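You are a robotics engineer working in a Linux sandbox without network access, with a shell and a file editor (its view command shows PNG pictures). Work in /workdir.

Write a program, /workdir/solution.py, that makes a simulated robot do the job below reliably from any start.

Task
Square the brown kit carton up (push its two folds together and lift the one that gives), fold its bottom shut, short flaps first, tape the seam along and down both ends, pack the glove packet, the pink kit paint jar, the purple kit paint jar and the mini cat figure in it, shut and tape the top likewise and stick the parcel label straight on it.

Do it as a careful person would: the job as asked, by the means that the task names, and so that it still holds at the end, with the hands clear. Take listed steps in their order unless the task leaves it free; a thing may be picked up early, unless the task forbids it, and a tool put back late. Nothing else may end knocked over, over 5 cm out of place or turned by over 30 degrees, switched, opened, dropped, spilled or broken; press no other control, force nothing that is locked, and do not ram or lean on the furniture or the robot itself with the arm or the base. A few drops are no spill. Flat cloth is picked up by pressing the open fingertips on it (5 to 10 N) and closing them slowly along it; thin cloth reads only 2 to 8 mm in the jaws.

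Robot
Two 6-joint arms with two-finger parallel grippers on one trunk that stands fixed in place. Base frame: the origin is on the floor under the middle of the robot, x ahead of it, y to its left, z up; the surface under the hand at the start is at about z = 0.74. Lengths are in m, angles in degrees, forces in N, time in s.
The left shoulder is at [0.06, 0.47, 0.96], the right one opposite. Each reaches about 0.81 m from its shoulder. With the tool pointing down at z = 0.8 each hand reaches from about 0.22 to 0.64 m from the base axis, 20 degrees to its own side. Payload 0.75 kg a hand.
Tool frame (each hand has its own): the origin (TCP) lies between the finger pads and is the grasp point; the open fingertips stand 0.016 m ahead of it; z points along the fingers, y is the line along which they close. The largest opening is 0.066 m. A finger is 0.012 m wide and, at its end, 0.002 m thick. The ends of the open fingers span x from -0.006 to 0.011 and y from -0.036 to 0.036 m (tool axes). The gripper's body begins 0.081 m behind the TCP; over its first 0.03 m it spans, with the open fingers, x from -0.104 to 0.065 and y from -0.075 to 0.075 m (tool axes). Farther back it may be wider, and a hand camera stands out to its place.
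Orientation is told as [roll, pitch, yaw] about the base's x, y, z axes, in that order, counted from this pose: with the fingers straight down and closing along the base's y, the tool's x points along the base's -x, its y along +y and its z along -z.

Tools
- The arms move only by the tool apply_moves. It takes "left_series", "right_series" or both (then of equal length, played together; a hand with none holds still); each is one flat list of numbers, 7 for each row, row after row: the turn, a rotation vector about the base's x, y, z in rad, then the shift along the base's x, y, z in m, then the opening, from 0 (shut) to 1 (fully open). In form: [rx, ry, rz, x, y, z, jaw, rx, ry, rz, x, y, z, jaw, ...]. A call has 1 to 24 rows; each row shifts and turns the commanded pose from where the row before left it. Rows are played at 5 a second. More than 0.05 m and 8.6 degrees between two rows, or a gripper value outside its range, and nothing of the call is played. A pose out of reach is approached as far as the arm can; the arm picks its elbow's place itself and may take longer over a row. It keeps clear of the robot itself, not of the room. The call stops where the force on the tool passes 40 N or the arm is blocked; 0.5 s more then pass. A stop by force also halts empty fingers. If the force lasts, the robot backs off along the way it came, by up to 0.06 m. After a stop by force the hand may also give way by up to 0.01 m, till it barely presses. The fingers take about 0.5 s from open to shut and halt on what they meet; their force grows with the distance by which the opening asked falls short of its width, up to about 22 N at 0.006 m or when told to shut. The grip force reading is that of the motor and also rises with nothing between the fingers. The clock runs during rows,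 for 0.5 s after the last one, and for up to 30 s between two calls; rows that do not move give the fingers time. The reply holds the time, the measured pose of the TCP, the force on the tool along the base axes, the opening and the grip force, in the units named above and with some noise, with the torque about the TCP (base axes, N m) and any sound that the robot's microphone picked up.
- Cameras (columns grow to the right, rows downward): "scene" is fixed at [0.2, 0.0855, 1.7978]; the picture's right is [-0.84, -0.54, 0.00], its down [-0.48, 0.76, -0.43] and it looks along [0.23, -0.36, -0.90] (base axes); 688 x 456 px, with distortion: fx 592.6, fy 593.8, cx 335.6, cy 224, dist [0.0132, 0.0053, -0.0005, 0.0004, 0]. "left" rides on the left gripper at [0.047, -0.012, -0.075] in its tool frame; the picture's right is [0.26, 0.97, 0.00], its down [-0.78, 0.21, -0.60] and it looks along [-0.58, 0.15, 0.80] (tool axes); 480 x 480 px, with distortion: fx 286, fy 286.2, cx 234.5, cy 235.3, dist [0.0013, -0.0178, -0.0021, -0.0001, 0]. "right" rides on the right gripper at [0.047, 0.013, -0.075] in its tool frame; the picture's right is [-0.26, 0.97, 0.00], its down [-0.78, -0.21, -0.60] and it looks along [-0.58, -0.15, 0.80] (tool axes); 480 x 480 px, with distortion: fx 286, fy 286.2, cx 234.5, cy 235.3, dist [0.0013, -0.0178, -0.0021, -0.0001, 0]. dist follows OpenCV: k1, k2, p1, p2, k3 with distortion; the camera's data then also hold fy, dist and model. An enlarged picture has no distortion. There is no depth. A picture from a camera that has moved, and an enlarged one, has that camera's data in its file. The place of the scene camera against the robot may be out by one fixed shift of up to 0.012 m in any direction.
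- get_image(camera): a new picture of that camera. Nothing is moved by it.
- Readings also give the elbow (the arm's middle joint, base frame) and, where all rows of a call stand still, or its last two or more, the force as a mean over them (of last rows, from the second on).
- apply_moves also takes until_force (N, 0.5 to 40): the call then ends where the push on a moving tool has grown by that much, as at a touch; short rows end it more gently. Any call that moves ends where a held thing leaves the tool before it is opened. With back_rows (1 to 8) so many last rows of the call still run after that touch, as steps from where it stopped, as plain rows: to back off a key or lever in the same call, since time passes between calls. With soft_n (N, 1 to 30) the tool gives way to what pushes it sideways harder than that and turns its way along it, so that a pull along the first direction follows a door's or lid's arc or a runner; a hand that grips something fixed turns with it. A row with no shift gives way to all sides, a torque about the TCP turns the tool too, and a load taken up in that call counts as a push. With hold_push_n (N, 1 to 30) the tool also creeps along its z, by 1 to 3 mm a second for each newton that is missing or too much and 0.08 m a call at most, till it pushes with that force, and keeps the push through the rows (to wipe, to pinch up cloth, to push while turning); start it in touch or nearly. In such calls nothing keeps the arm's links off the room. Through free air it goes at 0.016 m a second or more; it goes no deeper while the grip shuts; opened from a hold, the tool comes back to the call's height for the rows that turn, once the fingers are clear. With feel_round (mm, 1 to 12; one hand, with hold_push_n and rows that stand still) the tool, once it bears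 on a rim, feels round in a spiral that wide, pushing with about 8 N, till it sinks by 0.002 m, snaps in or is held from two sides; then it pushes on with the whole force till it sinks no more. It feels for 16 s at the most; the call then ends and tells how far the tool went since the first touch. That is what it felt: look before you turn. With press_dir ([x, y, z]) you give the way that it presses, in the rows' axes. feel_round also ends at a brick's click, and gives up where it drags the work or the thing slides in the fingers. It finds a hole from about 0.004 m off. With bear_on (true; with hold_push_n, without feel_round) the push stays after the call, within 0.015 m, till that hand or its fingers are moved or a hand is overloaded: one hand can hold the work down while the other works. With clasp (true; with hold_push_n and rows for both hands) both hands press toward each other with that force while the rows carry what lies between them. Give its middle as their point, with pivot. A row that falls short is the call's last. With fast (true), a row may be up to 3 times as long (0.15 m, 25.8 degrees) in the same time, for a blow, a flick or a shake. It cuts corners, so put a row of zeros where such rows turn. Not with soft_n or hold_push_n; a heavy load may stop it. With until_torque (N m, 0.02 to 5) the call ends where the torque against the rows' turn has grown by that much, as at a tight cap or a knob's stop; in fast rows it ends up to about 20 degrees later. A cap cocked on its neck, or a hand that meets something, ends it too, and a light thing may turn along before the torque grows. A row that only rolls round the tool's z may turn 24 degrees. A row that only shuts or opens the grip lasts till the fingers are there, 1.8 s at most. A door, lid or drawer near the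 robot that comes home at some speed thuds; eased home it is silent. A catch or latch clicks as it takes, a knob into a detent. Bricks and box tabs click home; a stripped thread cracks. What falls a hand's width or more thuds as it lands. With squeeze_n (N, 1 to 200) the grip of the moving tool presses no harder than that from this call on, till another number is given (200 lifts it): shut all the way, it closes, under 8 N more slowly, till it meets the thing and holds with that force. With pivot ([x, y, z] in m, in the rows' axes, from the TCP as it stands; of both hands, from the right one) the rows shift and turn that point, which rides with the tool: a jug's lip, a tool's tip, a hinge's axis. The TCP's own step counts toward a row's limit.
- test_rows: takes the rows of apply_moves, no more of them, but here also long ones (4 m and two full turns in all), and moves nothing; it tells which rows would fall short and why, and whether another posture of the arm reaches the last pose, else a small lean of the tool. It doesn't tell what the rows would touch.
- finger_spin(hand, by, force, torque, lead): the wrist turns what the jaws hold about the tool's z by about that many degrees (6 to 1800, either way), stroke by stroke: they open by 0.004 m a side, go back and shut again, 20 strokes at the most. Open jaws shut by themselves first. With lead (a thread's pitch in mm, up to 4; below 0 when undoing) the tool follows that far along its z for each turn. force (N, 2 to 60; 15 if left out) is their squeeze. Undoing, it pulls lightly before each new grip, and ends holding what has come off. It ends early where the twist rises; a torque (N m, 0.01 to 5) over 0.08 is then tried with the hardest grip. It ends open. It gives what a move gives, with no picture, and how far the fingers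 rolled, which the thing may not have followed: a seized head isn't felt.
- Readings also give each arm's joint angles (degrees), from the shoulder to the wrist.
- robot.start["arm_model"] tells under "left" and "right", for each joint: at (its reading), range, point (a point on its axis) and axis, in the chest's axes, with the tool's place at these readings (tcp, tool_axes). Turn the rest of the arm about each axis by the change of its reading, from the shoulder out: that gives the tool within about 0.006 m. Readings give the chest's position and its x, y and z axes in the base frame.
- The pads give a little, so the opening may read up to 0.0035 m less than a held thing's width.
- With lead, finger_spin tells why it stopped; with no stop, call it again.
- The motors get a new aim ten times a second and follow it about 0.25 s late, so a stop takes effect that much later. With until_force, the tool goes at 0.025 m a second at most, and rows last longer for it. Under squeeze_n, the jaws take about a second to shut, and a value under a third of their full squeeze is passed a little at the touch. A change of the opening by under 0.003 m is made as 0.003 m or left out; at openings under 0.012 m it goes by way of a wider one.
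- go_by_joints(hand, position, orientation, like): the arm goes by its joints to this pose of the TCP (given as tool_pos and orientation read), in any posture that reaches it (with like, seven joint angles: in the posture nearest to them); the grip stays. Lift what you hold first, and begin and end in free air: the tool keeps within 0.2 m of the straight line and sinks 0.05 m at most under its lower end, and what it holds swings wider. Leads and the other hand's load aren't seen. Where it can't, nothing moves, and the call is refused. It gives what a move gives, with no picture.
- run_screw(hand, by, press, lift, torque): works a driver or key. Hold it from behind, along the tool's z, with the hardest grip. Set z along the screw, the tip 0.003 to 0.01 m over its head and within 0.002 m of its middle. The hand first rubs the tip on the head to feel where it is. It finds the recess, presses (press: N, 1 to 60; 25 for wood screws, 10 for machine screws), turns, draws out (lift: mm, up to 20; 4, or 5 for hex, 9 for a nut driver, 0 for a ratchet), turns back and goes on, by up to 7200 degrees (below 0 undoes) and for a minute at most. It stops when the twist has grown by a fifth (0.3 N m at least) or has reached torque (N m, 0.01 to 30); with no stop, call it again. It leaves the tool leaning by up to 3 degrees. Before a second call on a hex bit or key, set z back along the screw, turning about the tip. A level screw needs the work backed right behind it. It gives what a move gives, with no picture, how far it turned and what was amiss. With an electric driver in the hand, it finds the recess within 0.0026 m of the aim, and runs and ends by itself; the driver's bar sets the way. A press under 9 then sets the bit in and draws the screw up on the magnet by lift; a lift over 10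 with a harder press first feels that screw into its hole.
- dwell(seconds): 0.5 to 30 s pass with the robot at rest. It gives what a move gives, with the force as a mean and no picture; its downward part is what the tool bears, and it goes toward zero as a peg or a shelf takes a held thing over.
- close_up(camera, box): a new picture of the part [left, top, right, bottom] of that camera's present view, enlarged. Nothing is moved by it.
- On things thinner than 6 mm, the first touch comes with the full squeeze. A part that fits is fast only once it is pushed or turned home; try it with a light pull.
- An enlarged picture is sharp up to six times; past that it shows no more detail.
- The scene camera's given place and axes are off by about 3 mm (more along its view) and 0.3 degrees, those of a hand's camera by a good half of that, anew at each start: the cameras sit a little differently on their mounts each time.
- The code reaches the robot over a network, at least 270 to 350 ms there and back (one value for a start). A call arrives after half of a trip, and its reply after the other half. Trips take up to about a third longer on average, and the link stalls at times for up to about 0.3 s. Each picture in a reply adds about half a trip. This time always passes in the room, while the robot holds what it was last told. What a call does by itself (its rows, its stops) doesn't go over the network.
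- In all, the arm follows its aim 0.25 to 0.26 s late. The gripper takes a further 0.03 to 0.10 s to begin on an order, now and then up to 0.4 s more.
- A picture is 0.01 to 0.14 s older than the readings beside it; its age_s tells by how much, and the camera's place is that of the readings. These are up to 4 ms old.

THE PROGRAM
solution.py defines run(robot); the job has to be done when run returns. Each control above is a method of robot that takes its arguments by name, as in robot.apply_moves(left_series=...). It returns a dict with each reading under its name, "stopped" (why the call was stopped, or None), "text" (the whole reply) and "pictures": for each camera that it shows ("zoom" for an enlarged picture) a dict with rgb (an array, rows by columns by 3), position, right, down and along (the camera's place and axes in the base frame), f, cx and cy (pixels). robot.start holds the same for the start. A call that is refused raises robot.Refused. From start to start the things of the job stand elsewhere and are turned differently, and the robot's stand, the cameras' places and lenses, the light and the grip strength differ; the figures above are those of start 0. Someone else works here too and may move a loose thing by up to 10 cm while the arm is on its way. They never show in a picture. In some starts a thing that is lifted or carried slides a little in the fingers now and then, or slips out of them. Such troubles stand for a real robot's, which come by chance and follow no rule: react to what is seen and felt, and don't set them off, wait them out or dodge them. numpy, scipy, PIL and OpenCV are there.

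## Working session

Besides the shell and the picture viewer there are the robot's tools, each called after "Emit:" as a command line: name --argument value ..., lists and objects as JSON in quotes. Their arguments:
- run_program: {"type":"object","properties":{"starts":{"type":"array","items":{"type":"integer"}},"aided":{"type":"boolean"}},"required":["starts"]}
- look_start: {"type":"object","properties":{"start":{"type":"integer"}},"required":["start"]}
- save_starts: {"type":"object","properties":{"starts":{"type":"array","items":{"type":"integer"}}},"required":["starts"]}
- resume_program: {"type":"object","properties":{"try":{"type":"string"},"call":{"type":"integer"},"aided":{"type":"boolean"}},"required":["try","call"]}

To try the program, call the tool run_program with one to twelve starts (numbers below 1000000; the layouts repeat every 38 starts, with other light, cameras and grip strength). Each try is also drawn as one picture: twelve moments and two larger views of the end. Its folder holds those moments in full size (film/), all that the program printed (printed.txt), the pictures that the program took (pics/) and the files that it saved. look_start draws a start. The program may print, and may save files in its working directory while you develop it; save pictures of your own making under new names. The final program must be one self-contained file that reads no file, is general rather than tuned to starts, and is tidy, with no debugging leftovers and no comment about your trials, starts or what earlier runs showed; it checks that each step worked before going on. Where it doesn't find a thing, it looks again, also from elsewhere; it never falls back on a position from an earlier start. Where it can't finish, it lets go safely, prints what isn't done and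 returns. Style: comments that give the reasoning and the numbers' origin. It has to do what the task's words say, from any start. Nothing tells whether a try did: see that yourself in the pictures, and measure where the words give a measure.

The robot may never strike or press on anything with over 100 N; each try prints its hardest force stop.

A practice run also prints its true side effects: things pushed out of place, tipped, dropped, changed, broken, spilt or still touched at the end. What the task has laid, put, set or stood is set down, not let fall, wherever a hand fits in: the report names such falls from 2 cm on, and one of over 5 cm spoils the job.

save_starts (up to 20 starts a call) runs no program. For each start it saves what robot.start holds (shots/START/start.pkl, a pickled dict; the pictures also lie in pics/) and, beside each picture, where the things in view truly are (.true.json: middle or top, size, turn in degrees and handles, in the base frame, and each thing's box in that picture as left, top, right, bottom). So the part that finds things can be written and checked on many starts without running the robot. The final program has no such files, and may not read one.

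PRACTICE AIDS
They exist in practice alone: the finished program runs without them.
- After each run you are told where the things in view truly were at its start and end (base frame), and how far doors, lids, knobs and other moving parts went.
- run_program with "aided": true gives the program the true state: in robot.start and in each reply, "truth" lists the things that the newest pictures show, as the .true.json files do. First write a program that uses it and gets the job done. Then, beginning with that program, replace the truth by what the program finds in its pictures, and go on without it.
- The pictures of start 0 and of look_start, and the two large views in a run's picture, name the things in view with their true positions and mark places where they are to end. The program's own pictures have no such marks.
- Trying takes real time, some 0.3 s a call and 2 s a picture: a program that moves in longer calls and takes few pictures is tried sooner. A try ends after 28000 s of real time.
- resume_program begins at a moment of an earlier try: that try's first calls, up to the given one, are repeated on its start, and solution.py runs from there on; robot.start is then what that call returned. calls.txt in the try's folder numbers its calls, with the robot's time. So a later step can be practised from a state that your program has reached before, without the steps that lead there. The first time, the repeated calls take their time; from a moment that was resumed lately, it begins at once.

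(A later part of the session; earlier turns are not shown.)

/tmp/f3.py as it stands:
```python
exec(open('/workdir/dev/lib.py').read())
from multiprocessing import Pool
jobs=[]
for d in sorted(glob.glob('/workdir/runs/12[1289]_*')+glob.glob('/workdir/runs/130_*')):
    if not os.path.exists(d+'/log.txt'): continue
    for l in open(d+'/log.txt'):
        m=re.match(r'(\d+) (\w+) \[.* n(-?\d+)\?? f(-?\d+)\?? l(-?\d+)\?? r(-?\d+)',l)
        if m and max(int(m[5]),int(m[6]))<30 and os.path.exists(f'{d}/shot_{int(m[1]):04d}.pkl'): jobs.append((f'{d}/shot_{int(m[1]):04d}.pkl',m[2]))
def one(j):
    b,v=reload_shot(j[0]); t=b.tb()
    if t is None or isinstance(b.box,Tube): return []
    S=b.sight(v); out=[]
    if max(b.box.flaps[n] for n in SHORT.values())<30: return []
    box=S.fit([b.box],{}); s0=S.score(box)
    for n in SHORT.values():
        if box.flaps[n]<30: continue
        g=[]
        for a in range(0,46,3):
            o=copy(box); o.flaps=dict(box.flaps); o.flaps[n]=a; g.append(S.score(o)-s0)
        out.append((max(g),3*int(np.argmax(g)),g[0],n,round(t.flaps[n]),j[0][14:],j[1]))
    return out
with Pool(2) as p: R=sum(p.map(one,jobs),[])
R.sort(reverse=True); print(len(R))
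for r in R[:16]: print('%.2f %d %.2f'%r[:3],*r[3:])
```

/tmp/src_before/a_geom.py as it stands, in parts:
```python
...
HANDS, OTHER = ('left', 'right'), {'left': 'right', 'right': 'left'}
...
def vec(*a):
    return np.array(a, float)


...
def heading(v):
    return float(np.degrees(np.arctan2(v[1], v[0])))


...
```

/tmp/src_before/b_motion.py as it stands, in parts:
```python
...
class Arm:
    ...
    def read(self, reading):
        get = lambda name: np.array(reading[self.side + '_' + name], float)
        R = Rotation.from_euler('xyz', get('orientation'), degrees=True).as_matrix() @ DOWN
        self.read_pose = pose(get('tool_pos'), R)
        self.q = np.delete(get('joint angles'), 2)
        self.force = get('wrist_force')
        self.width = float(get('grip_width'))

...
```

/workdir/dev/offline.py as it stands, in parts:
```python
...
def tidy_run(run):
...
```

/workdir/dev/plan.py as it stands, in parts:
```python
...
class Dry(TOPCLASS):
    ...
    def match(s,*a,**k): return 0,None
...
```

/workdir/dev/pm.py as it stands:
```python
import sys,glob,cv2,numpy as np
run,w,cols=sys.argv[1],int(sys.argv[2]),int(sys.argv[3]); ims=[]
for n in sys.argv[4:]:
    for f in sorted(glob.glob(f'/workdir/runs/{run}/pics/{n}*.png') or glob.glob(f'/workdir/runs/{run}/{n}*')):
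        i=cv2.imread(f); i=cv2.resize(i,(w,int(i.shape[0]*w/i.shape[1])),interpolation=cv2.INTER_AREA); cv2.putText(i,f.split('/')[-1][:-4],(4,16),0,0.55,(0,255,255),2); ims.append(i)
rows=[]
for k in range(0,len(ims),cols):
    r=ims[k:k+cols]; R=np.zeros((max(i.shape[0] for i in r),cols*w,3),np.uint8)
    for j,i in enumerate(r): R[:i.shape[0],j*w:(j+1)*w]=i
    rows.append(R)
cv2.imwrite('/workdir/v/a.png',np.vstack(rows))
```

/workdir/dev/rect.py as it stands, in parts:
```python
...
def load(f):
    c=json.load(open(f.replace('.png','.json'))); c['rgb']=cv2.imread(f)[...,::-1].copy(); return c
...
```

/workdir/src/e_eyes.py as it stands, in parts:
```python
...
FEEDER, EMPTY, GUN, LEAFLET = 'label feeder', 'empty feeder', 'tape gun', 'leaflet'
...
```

View /workdir/v/a.png

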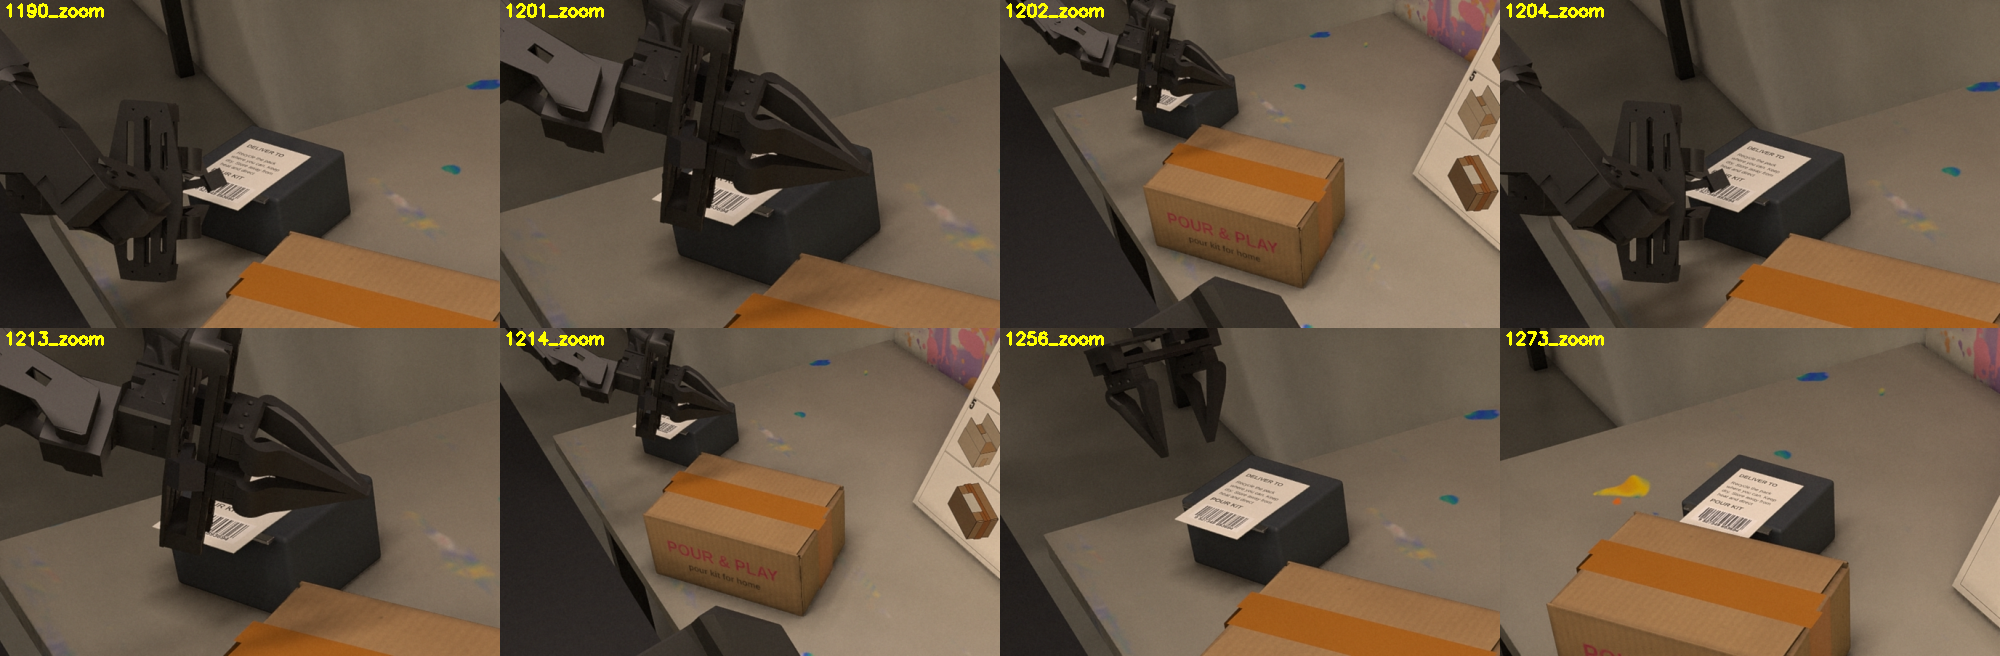

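```bash
cd /workdir && ls runs/143_start296; awk '$1>=1183 && $1<=1206' runs/143_start296/calls.txt | cut -c1-330; grep -n "def on_label" -A16 src/k_job.py; grep -n "def descend" -A26 src/*.py; grep -n "def settle" -A30 src/*.py
```

```text
calls.txt
film
film.png
pics
printed.txt
solution.py
1183 2314.2 s apply_moves
1184 2315.7 s apply_moves
1185 2321.4 s apply_moves
1186 2324.9 s apply_moves
1187 2325.3 s close_up
1188 2327.4 s apply_moves
1189 2328.5 s apply_moves
1190 2330.2 s apply_moves
1191 2332.0 s apply_moves
1192 2333.9 s apply_moves
1193 2336.0 s apply_moves
1194 2337.8 s apply_moves
1195 2339.7 s apply_moves
1196 2341.6 s apply_moves
1197 2343.2 s apply_moves
1198 2345.2 s apply_moves
1199 2346.3 s apply_moves
1200 2347.3 s apply_moves
1201 2348.4 s apply_moves
1202 2353.1 s apply_moves
1203 2355.6 s apply_moves
1204 2356.0 s close_up
152:    def on_label(self, frame, tilt, sign, aside, hanging):
153-        """The left tool on the free end of a label that runs along the frame's y. A hanging label
154-        follows the pads, so the fingers are then turned aside within their plane."""
155-        T = frame @ fingers(0 * X, Y * cos(tilt) - Z * sin(tilt), sign * Z)
156-        return turned(T, sign * T[:3, 1] if hanging else Z, aside, frame[:3, 3])
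157-
158-    def take_label(self):
159-        """Peels the label off by the end that juts out, and holds it over the carton."""
160-        def path(*way):
161-            T = self.on_label(self.places[FEEDER] @ pose((0, 0.016 - LABEL_LENGTH / 2, 0)), *way, False)
162-            peeled = shifted(T, 0.06 * (Z - self.places[FEEDER][:3, 1]))
163-            return [shifted(peeled, 0.08 * Z), peeled, shifted(T, -0.045 * T[:3, 2]), T]
164-
165-        def can_lay(way):  # also if the label should turn in the fingers
166-            self.label_hold = way[1:]
167-            return all(self.can_lay(pose(R=rot(Z, turn))) for turn in (-5, 5, 0))
168-
src/h_pack.py:56:    def descend(self, side, T, speed=0.08):
src/h_pack.py-57-        """Goes straight to T from a settled pose, and tells whether nothing was in the way."""
src/h_pack.py-58-        free = self.move({side: T}, speed=speed) and norm(self.arms[side].lag) < 0.009
src/h_pack.py-59-        if free:
src/h_pack.py-60-            self.settle(side, tries=2)
src/h_pack.py-61-        return free
src/h_pack.py-62-
src/h_pack.py-63-    def pick(self, side, name, T):
src/h_pack.py-64-        """Takes a thing with the tool at T, as corrected by a last look, and tells whether it has it."""
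src/h_pack.py-65-        arm, size = self.arms[side], SIZES[name]
src/h_pack.py-66-        # The pads give by up to 3.5 mm. A round thing that reads narrower may be gripped off its
src/h_pack.py-67-        # middle and squirt out; if it reads so again after a new look, that is its width there.
src/h_pack.py-68-        narrowest = size[1] - (0.008 if self.misses[name] else 0.0045)
src/h_pack.py-69-        self.misses[name] += 1
src/h_pack.py-70-        self.travel(side, shifted(T, 0.07 * Z), self.around(), OPENING if size[1] > 0.04 else 0.056)
src/h_pack.py-71-        self.settle(side)
src/h_pack.py-72-        correction = self.check_place(side, name)
src/h_pack.py-73-        if correction is None or not self.can_follow(side, [shifted(correction @ T, rise * Z) for rise in (0.07, 0.035, 0)]):
src/h_pack.py-74-            return False
src/h_pack.py-75-        T = correction @ T
src/h_pack.py-76-        self.move({side: shifted(T, 0.045 * Z)})
src/h_pack.py-77-        self.settle(side)
src/h_pack.py-78-        if self.descend(side, T):
src/h_pack.py-79-            self.grip(side, 0, rest=3, squeeze_n=HOLDS[name][1])
src/h_pack.py-80-            if narrowest < arm.width < size[1] + 0.011 and self.shift(side, 0.07 * Z) and arm.width > 0.02:
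src/h_pack.py-81-                arm.load, self.misses[name] = at(inv(T) @ self.places.pop(name), box_points(size)), 0
src/h_pack.py-82-                return True
src/b_motion.py:241:    def settle(self, *sides, within=0.002, tries=3):
src/b_motion.py-242-        """Takes out what is left of the tracking error. The tools have to be free of contact."""
src/b_motion.py-243-        for _ in range(tries):
src/b_motion.py-244-            arms = [self.arms[side] for side in sides]
src/b_motion.py-245-            arms = [arm for arm in arms if norm(arm.lag) > within or norm(turn_between(arm.tcp, arm.goal)) > 0.02]
src/b_motion.py-246-            if not arms:
src/b_motion.py-247-                return
src/b_motion.py-248-            for arm in arms:
src/b_motion.py-249-                error = arm.q - arm.aim
src/b_motion.py-250-                off = np.abs(error) > 0.12
src/b_motion.py-251-                arm.bias = np.clip(arm.bias + off * error * np.where(error * arm.way < 0, 1, 0.7), -4, 4)
src/b_motion.py-252-                arm.way = np.where(off, -np.sign(error), arm.way)
src/b_motion.py-253-            self.play({arm.side: [arm.aim] for arm in arms})
src/b_motion.py-254-
src/b_motion.py-255-    def trace(self, paths, most=None, speed=0.05, give_up=np.inf):
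src/b_motion.py-256-        """Follows paths under a light load: each step adds what the tool fell short by in the
src/b_motion.py-257-        one before, up to about 10 N, so that the force stays small where something is in the way."""
src/b_motion.py-258-        extra = {side: np.zeros(3) for side in paths}
src/b_motion.py-259-        for poses in zip(*paths.values()):
src/b_motion.py-260-            free = self.move({side: shifted(T, extra[side]) for side, T in zip(paths, poses)}, speed=speed)
src/b_motion.py-261-            if not free or max(norm(self.arms[side].lag) for side in paths) > give_up:
src/b_motion.py-262-                return False
src/b_motion.py-263-            for side, T in zip(paths, poses):
src/b_motion.py-264-                extra[side] = extra[side] + 0.8 * (T[:3, 3] - self.arms[side].tcp[:3, 3])
src/b_motion.py-265-                extra[side] *= min(1, (most or np.clip(10 / self.arms[side].stiffness, 0.012, 0.025)) / max(norm(extra[side]), 1e-9))
src/b_motion.py-266-        return True
src/b_motion.py-267-
src/b_motion.py-268-    def grip(self, side, width, **options):
src/b_motion.py-269-        return self.play({}, jaws={side: width}, **options)
src/b_motion.py-270-
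src/b_motion.py-271-    def shift(self, side, by, **options):
```

```bash
cd /workdir && sed -n 225,273p src/e_eyes.py; grep -n "FEEDER" src/*.py | cut -c1-220; cat dev/offline.py | head -80; cat exp/f3.py
```

```text
                score, frame = match_figure(views, parts, vec(*spot[:2], TABLE + half), range(0, 360, 15), 0.032 if toppled(R) else 0.02)
                matches.append((score * (1 + share) * (1 + vacant(frame[:3, 3])) / 4, frame @ pose(R=R)))
        return max(matches, key=lambda match: match[0])

    def survey(self):
        """Finds everything, and with it the errors of the arms and cameras."""
        for side in HANDS + HANDS:  # one hand may be in the other's way at first
            if norm(self.arms[side].goal[:3, 3] - self.homes[side][:3, 3]) > 0.001:
                self.jump(side, ik(side, self.homes[side]))
        self.go_home(*HANDS)
        for _ in range(3):
            views = self.look_everywhere()
            # Only the scene camera is well placed as yet, so its wide picture counts four times.
            flat = search(views[:1] * 3 + views, FLAT, TABLE, range(-150, -29, 5), grid(0)[..., 0] < 0.66)
            if self.calibrate(views[1:], flat):
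                break
        else:
            raise Trouble('the flat carton is not to be seen')
        self.place_camera(views[0])
        self.find_edges(views)
        for name in (LEAFLET, FEEDER, GUN, PINK, PURPLE, PACKET, CAT):
            score, self.places[name] = self.match(name, views)
            if score < SURE[name]:
                self.find_again(name)

    def look_closer(self, name, near):
        """Matches a thing in views from round that point. The other hand helps where the nearer one lacks room."""
        views = [self.look_down(near, 0.15)]
        for side in sorted(HANDS, key=lambda side: norm(near - SHOULDER[side])):
            back = unit((SHOULDER[side] - near) * vec(1, 1, 0))
            far = max(0.07, norm(near - SHOULDER[side]) - 0.58)
            for out, aside in ((far, 45), (far + 0.09, 45), (far + 0.16, 20)):
                if len(views) < 4 and out < 0.33:
                    views += self.look_round(side, [((*(near + out * rot(Z, turn) @ back)[:2], 1.05), near[:2], turn) for turn in (-aside, aside)])
        self.go_home(*HANDS)
        return self.match(name, views, near, 0.14 + 0.06 * (name == GUN), fallen=(False, True))

    def find_again(self, name):
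        """Looks for a thing from several sides near its last place, and then all over the table."""
        self.go_home(*HANDS)
        matches, views = [self.look_closer(name, self.places[name][:3, 3])], []
        while matches[-1][0] < SURE[name] and len(matches) < 4:
            views = views or self.look_everywhere()
            guess = self.match(name, views, decoys=[frame[:3, 3] for _, frame in matches], fallen=(False, True))[1]
            matches.append(self.look_closer(name, guess[:3, 3]))
        score, self.places[name] = max(matches, key=lambda match: match[0] * (1.3 if match is matches[0] else 1))
        if score < 0.5 * SURE[name]:
            raise Trouble(f'the {name} is not to be seen')

src/e_eyes.py:4:FEEDER, EMPTY, GUN, LEAFLET = 'label feeder', 'empty feeder', 'tape gun', 'leaflet'
src/e_eyes.py:6:         FEEDER: (0.12, 0.145, 0.077), EMPTY: (0.12, 0.145, 0.077), GUN: (0.31, 0.13, 0.06), LEAFLET: (0.1, 0.43, 0.29)}
src/e_eyes.py:8:MIDDLES = {FEEDER: pose((0, 0.014, -0.0375)), EMPTY: pose((0, 0.014, -0.0375)), GUN: pose((-0.035, -0.009, 0)),
src/e_eyes.py:21:    FEEDER: (0.075, range(0, 360, 6), [('light', 1, border(-0.038, 0.038, -0.057, 0.057, 0, -0.005, 0.0025)),
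src/e_eyes.py:51:SURE = {PINK: 0.5, PURPLE: 0.5, PACKET: 0.33, FEEDER: 0.4, EMPTY: 0.33, GUN: 0.33, CAT: 0.35, LEAFLET: 0.2}
src/e_eyes.py:245:        for name in (LEAFLET, FEEDER, GUN, PINK, PURPLE, PACKET, CAT):
src/j_open.py:84:            self.places = {LEAFLET: places[LEAFLET], FEEDER: places[FEEDER] @ pose(-feeder * X), GUN: shifted(places[GUN], -gun * Y)}
src/j_open.py:94:        name = FEEDER if FEEDER in self.places else EMPTY
src/j_open.py:123:        start = self.places[FEEDER]
src/j_open.py:124:        swept = start @ pose(-feeder / 2 * X) @ MIDDLES[FEEDER], np.add(SIZES[FEEDER], feeder * X)
src/k_job.py:11:LABEL = LOOKS[FEEDER][2][:2]
src/k_job.py:161:            T = self.on_label(self.places[FEEDER] @ pose((0, 0.016 - LABEL_LENGTH / 2, 0)), *way, False)
src/k_job.py:162:            peeled = shifted(T, 0.06 * (Z - self.places[FEEDER][:3, 1]))
src/k_job.py:171:            if not attempt and max(self.rate('left', [path(*way) for way in group], self.around([FEEDER]), 0.025)[0] for group in groups) < 0.004:
src/k_job.py:174:            way = self.prefer('left', path, groups, self.around([FEEDER]), 0.025)
src/k_job.py:176:            if self.check_place(None, FEEDER) is None:
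src/k_job.py:189:            feeder = self.places[FEEDER][:3, 3]
src/k_job.py:190:            if (self.match(FEEDER, [self.look_down(feeder, 0.13)], feeder, 0.02)[0] < SURE[FEEDER]
src/k_job.py:192:                self.places[EMPTY] = self.places.pop(FEEDER)
src/x_dev.py:100:        key={PACKET:'glove packet',CAT:'mini cat figure',FEEDER:'parcel label',EMPTY:'none',GUN:'red tape gun'}.get(name,'jar')
src/x_dev.py:107:        r=TOPCLASS.check_place(s,side,name); (r is None or s.verbose==1 or name in (GUN,FEEDER) and max(np.abs(s.off(name)) if s.off(name)!='?' else [0])>3) and log(s.n,'check',name[:4],None if r is None
src/x_dev.py:136:    def push_feeder(s,g,w): n=FEEDER if FEEDER in s.places else EMPTY; a=s.places[n]; TOPCLASS.push_feeder(s,g,w); a is not s.places[n] and log(s.n,'pushed',mm(at(inv(g),s.places[n][:3,3])),round(heading
"""State and views of a tidy run, from its saved pictures."""
exec(open('/workdir/dev/lib.py').read())
def picture(f):
    p={k:np.array(v) if isinstance(v,list) else v for k,v in json.load(open(f[:-3]+'json')).items()}; p['rgb']=cv2.imread(f)[...,::-1].copy(); return p
def tidy_run(run):
    fs=sorted(glob.glob(f'/workdir/runs/{run}/pics/*.png'),key=lambda f:int(f.split('/')[-1].split('_')[0])); start=int(run.split('start')[1])
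    st=pickle.load(open(f'/workdir/shots/{start}/start.pkl','rb'))
    class R: pass
    R.start=st; b=Bot(R)
    def view(f):
        cam=f.split('_')[-1][:-4]; p=picture(f)
        for h in HANDS: b.arms[h].q=b.arms[h].aim=ik(h,b.homes[h]); b.arms[h].width=0.066
        if cam in HANDS: b.arms[cam].q=ik(cam,camera_pose(p)@inv(b.mounts[cam]),0.01)
        return b.view(p,cam if cam in HANDS else None)
    num=lambda f:int(f.split('/')[-1].split('_')[0])
    S=[f for f in fs if 0<num(f)<=52][:18]; last=max(i for i,f in enumerate(S) if 'right' in f); views=[view(f) for f in S[:last+1]]
    flat=search(views[:1]*3+views,FLAT,TABLE,range(-150,-29,5),grid(0)[...,0]<0.66); assert b.calibrate(views[1:],flat)
    b.place_camera(views[0]); b.find_edges(views)
    for name in (LEAFLET,FEEDER,GUN,PINK,PURPLE,PACKET,CAT): b.places[name]=b.match(name,views)[1]
    return b,lambda n:view(next(f for f in fs if num(f)==n))
def run(robot):
    b=Bot(robot,STATES); b.steps(*ALL)
```

```bash
cd /workdir && ls -d runs/*start{30,68,106,144,182,220,258,296} 2>/dev/null; for r in $(ls -d runs/*start{182,220,258} 2>/dev/null); do echo $r; tail -2 $r/printed.txt | cut -c1-200; done; ls runs/143_start296/pics | grep png | sort -n | tail -32 | tr '\n' ' '; awk '$1>=1170' runs/143_start296/calls.txt | awk '{printf "%s:%s ", $1, substr($4,1,2)}'; python3 dev/pm.py 143_start296 1000 2 1190 1204 1216 1228; cat runs/143_start296/pics/1190_zoom.json
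```

```text
runs/013_start30
runs/014_start30
runs/079_start30
runs/113_start30
runs/116_start30
runs/117_start30
runs/118_start30
runs/119_start30
runs/121_start30
runs/122_start30
runs/123_start220
runs/126_start220
runs/128_start220
runs/129_start220
runs/129_start258
runs/130_start220
runs/143_start296
runs/123_start220
Stopped: the label feeder is not to be seen. Not done: squaring the carton up, folding its bottom shut, taping the bottom, packing the four things, shutting and taping the top, sticking the label on s
runs/126_start220
runs/128_start220
runs/129_start220
runs/129_start258
runs/130_start220
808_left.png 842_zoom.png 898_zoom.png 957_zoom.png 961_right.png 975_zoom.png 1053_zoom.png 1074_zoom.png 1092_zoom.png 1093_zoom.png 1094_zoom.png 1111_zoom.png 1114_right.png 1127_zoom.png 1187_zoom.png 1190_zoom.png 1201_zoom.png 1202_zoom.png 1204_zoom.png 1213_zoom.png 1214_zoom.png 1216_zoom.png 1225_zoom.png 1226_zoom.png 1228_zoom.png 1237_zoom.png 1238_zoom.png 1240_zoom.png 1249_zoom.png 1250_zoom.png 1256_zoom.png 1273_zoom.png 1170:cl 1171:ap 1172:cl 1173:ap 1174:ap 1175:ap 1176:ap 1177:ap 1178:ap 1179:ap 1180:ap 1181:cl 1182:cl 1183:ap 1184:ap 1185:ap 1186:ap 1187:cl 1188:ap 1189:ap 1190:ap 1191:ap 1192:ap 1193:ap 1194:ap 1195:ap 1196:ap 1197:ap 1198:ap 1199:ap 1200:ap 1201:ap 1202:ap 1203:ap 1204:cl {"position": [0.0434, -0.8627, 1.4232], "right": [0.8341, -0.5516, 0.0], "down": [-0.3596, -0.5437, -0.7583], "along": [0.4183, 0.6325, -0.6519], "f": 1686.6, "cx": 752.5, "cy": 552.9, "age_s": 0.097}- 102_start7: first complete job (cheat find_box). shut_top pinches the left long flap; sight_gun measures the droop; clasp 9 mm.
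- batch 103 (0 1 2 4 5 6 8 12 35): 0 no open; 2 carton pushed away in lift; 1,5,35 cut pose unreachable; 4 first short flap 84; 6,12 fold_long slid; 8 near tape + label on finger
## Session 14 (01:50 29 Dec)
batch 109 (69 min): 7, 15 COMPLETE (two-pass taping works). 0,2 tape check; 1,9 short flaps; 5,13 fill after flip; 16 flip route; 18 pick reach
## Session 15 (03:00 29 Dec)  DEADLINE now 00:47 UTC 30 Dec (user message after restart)
```

Emit:
save_starts --starts '[296]'

```text
shots/296: start.pkl, pics/000_scene.true.json, pics/000_right.true.json, pics/000_left.true.json
```

View /workdir/v/a.png

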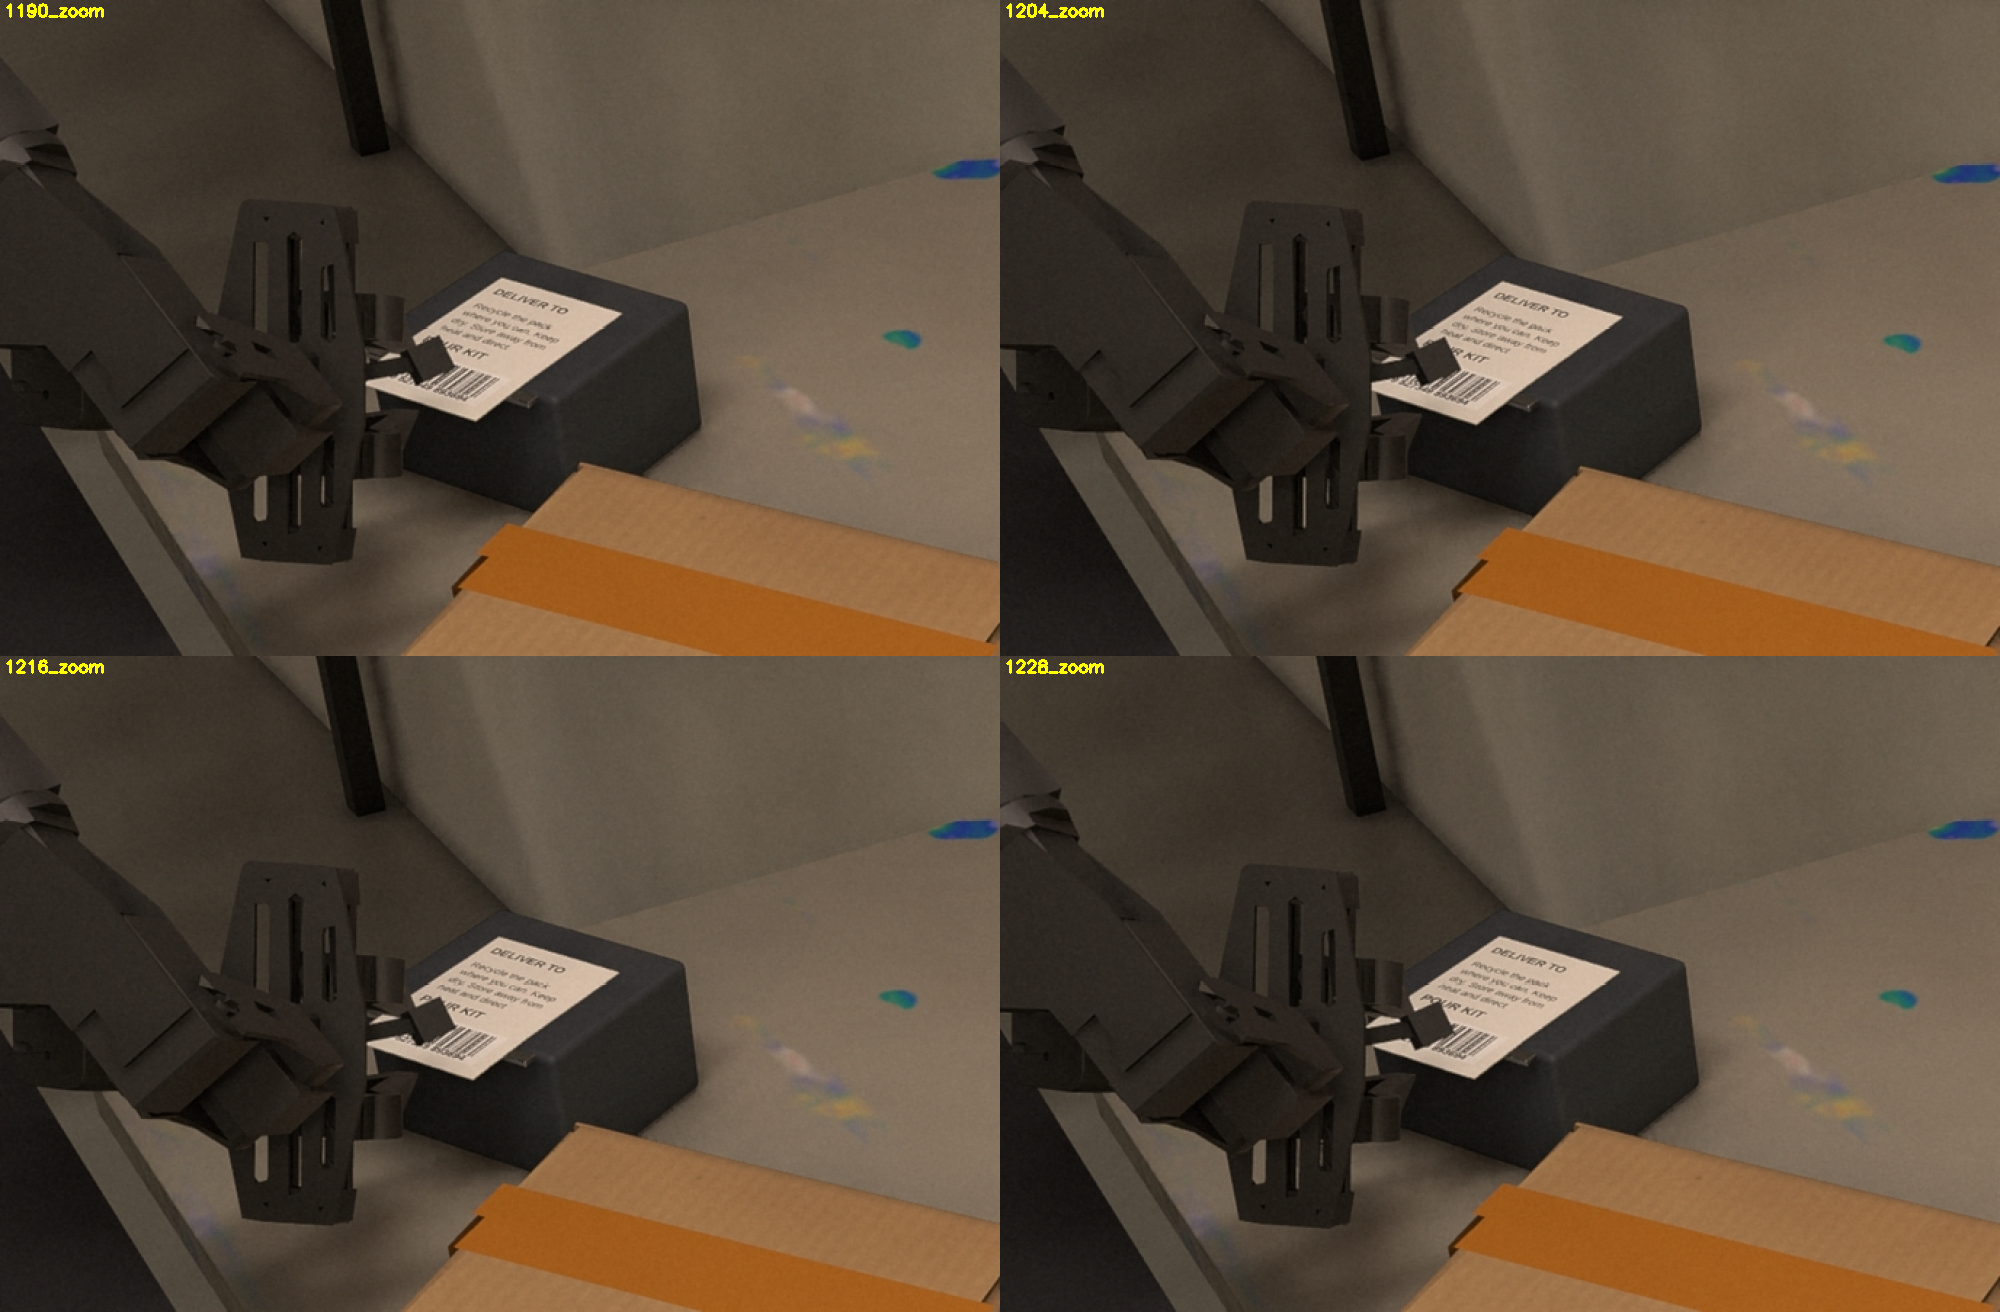

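```bash
cd /workdir && cat > exp/o296.py <<'EOF'
exec(open('/workdir/dev/offline.py').read())
b,view=tidy_run('143_start296')
print('truth',[ (t.get('name'),t) for t in json.load(open('shots/296/pics/000_scene.true.json'))] if 0 else '')
T=json.load(open('shots/296/pics/000_scene.true.json'))
for t in (T if isinstance(T,list) else T.get('things',T)):
    s=json.dumps(t)
    if 'label' in s or 'feeder' in s: print(s[:400])
F=b.places[FEEDER]; print('survey feeder',F[:3,3].round(4),heading(F[:3,0]))
print('overhead_fix',b.overhead_fix.round(4))
for s in HANDS: print(s,b.arms[s].zero.round(2))
for n in (1190,1204,1216,1256,1273):
    v=view(n)
    best=max((b.match(FEEDER,[v],vec(x,y,0.8),0.11) for x,y in ((0.5,0.2),(0.5,0.05),(0.45,0.3))),key=lambda m:m[0])
    print(n,round(best[0],2),best[1][:3,3].round(4),round(heading(best[1][:3,0]),1))
pickle.dump(dict(overhead_fix=b.overhead_fix,mount_fix=b.mount_fix,zero={s:b.arms[s].zero for s in HANDS},base={s:b.arms[s].base for s in HANDS},places=b.places),open('v/c296.pkl','wb'))
EOF
time python3 exp/o296.py; sed -n 1,75p src/x_dev.py | cut -c1-260; cat dev/mk.py
```

```text
truth 
{"name": "parcel label", "centre": [0.474, 0.006, 0.815], "size": [0.076, 0.114, 0.0], "yaw": -58.0, "tilt": 0, "foot_top_z": [0.814, 0.816], "box": [232, 118, 299, 159]}
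{"name": "label feeder", "centre": [0.496, 0.02, 0.777], "size": [0.12, 0.118, 0.075], "yaw": -58.0, "tilt": 0, "foot_top_z": [0.74, 0.815], "box": [233, 110, 316, 185]}
survey feeder [0.475 0.007 0.815] -58.3125
overhead_fix [[ 1.    -0.002 -0.004  0.012]
 [ 0.002  1.     0.     0.001]
 [ 0.004 -0.     1.     0.005]
 [ 0.     0.     0.     1.   ]]
left [ 0.44  0.04 -0.15 -1.74  0.11  0.33]
right [ 0.42 -0.06 -0.21 -0.67 -0.41 -1.27]
1190 0.77 [0.389 0.188 0.815] -61.3
1204 0.76 [0.39  0.188 0.815] 118.9
1216 0.77 [0.39  0.189 0.815] -61.3
1256 0.82 [0.391 0.189 0.815] -61.3
1273 0.81 [0.48  0.021 0.815] -60.6
import pickle,warnings,base64,itertools,zlib,sys,traceback
TOPCLASS=[c for c in list(globals().values()) if isinstance(c,type) and issubclass(c,Body)][-1]
warnings.simplefilter('ignore')
V=vec; P=itertools.product; HANDTEST=False
def r3(v,n=3): return np.round(np.asarray(v,float),n).tolist() if n else np.round(v).astype(int).tolist()
def mm(v): return r3(np.asarray(v)*1e3,0)
def log(*a):
    with open('log.txt','a') as f: print(*a,file=f)
def freeze(o):
    n=type(o).__name__
    if n=='View': return ('@',n,dict(K=o.K,given=o.given,T=o.T,free=np.ones(o.free.shape,np.uint8),side=None))
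    if n in ('Arm','Tube','Box'): return ('@',n,freeze(o.__dict__))
    return {k:freeze(v) for k,v in o.items()} if isinstance(o,dict) else o
def thaw(o):
    if isinstance(o,tuple) and len(o)==3 and isinstance(o[0],str) and o[0]=='@':
        n=object.__new__(globals()[o[1]]); n.__dict__.update(thaw(o[2])); return n
    return {k:thaw(v) for k,v in o.items()} if isinstance(o,dict) else o
def true_tube(T):
    """T: name -> truth entry. The flat frame (6 dof) and the angle."""
    g=lambda k:T.get('brown kit carton '+k); W=[g(w+' wall')['now'] if w!='back' else 180-g('back wall')['now'] for w in ('left','right','back') if g(w+' wall')]
    if not W: return None
    a=np.mean(W); u=V(cos(a),0,sin(a)); n=V(-sin(a),0,cos(a)); M={'front':V(0.11,0,BOARD),'back':V(0.11,0,BOARD)+0.15*u,'left':V(0,0,BOARD)+0.075*u,'right':V(0.22,0,BOARD)+0.075*u}
    O={'back':Z,'left':n,'right':-n}; A=[];B=[]
    for w,p in M.items():
        h=0.051 if w in ('front','back') else 0.047
        for end,s in (('top',1),('bottom',-1)):
            t=g(f'{w} {end} flap')
            if t: A.append(p+s*h*Y); B.append(t['pivot'])
        t=g(w+' wall')
        if t: A.append(p+O[w]*BOARD/2); B.append(t['centre'])
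    if 'brown kit carton' in T: A.append(M['front']-Z*BOARD/2); B.append(T['brown kit carton']['centre'])
    if len(A)<4: return None
    A,B=np.array(A),np.array(B); R=Rotation.align_vectors(B-B.mean(0),A-A.mean(0))[0].as_matrix()
    return Tube(pose(B.mean(0)-R@A.mean(0),R),a)
def true_box(T,like,gauge):
    t=true_tube(T)
    if t is None: return None
    t.frame=gauge@t.frame
    if isinstance(like,Tube): return t
    b=t.as_box(); end='bottom'
    if b.frame[2,2]<0: b.frame=b.frame@pose((0,0,-HEIGHT),rot(Y,180)); b.skew=-b.skew; end='top'
    if b.frame[:3,0]@like.frame[:3,0]<0: b.frame=b.frame@pose(R=rot(Z,180))
    b.flaps=dict(like.flaps); b.seen=[]
    for w in ('front','back','left','right'):
        f=T.get(f'brown kit carton {w} {end} flap')
        if f: k=min(SIDES,key=lambda k:norm(b.hinge(k,0)[:3,3]-at(gauge,f['pivot']))); b.flaps[k]=f['now']; b.seen.append(k)
    return b
def show(b):
    if b is None: return 'none'
    K=b.frame; s=f"{mm(K[:3,3])} h{heading(K[:3,0]):.1f}"+(f" tilt{np.degrees(np.arccos(min(K[2,2],1))):.0f}" if K[2,2]<0.9995 else '')
    return s+(f" a{b.angle:.1f}" if isinstance(b,Tube) else f" sk{b.skew:.1f} "+' '.join(f"{k[0]}{v:.0f}{'' if k in getattr(b,'seen',SIDES) else '?'}" for k,v in b.flaps.items()))
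class Bot(TOPCLASS):
    cheat=False; verbose=False
    def __init__(s,robot,states=()):
        st=[x for x in states if abs(x['t']-robot.start['t'])<0.02] or ([min(states,key=lambda x:np.abs(x['arms']['left'][2]['q']-np.delete(robot.start['left_joint angles'],2)).sum())] if states and robot.start['t']>0 else [])
        if st:
            s.__dict__.update(thaw(st[0])); s.robot=robot; s.left,s.right=s.arms['left'],s.arms['right']; log('resumed',s.n); s.__dict__.setdefault('homes',{h:s.choose_home(h) for h in HANDS})
        else:
            s.n=0; s.t=0; s.truth={}; s.now={}; s.gauge=np.eye(4); s.done=[]; s.tag=''; TOPCLASS.__init__(s,robot); s.note(robot.start)
    def ck(s,name):
        pickle.dump(freeze({k:v for k,v in s.__dict__.items() if k not in ('robot','left','right','last','verbose','cheat','overview')}),open(f'ck_{name}.pkl','wb')); open('cks.txt','a').write(f'{name} {s.n} {s.t:.0f}\n')
    def note(s,r):
        if r.get('truth') and r.get('pictures'):
            s.now={}
            for t in r['truth']: s.now[t['name']+('2' if t['name'] in s.now else '')]=t
            s.truth.update(s.now)
        elif r.get('truth'):
            s.now={}
            for t in r['truth']: s.now[t['name']+('2' if t['name'] in s.now else '')]=t
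    def call(s,name,**k):
        r=TOPCLASS.call(s,name,**k); s.n+=1; s.t=r.get('t',s.t); s.note(r); s.last=r
        extra=[l for l in r['text'].split('\n') if l and not l.startswith(('left_','right_','chest','t:','taken')) and 'joints allow' not in l and 'of its own' not in l and 'so far' not in l and ('heard' not in l or 'thud' in l) and l!=r['stopped']]
        if extra or r['stopped']: log(s.n,'!!',re.sub(r'stopped in|: the force on the tool passed its limit|\(the readings.*stop\)|; the commanded pose.*|hand|, approached as far as the arm can','',f"{r['stopped'] or ''} {extra or ''}"),s.where())
        for c,p in (r.get('pictures') or {}).items():
            p=dict(p,rgb=cv2.imencode('.png',np.asarray(p['rgb'],np.uint8))[1])
"""mk.py exp/file.py [run_dir ckname]...: builds solution.py from src/[a-w]*.py + the dev helpers + an experiment"""
import sys,pickle,base64,glob,zlib
src=''.join(open(f).read() for f in sorted(glob.glob('src/[a-x]_*.py'))); S=[]
for run,ck in zip(sys.argv[2::2],sys.argv[3::2]):
    for d in sorted(glob.glob(f'runs/{run}')+glob.glob(f'runs/{run}_*')):
        for f in glob.glob(f'{d}/ck_{ck}.pkl'):
            S.append(pickle.load(open(f,'rb'))); print('resume',d,'call',S[-1]['n'])
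src+=f'STATES=pickle.loads(zlib.decompress(base64.b64decode({base64.b64encode(zlib.compress(pickle.dumps(S)))!r})))\n'
open('solution.py','w').write(src+open(sys.argv[1]).read())
real	0m21.330s
user	0m23.307s
sys	0m0.216s
```

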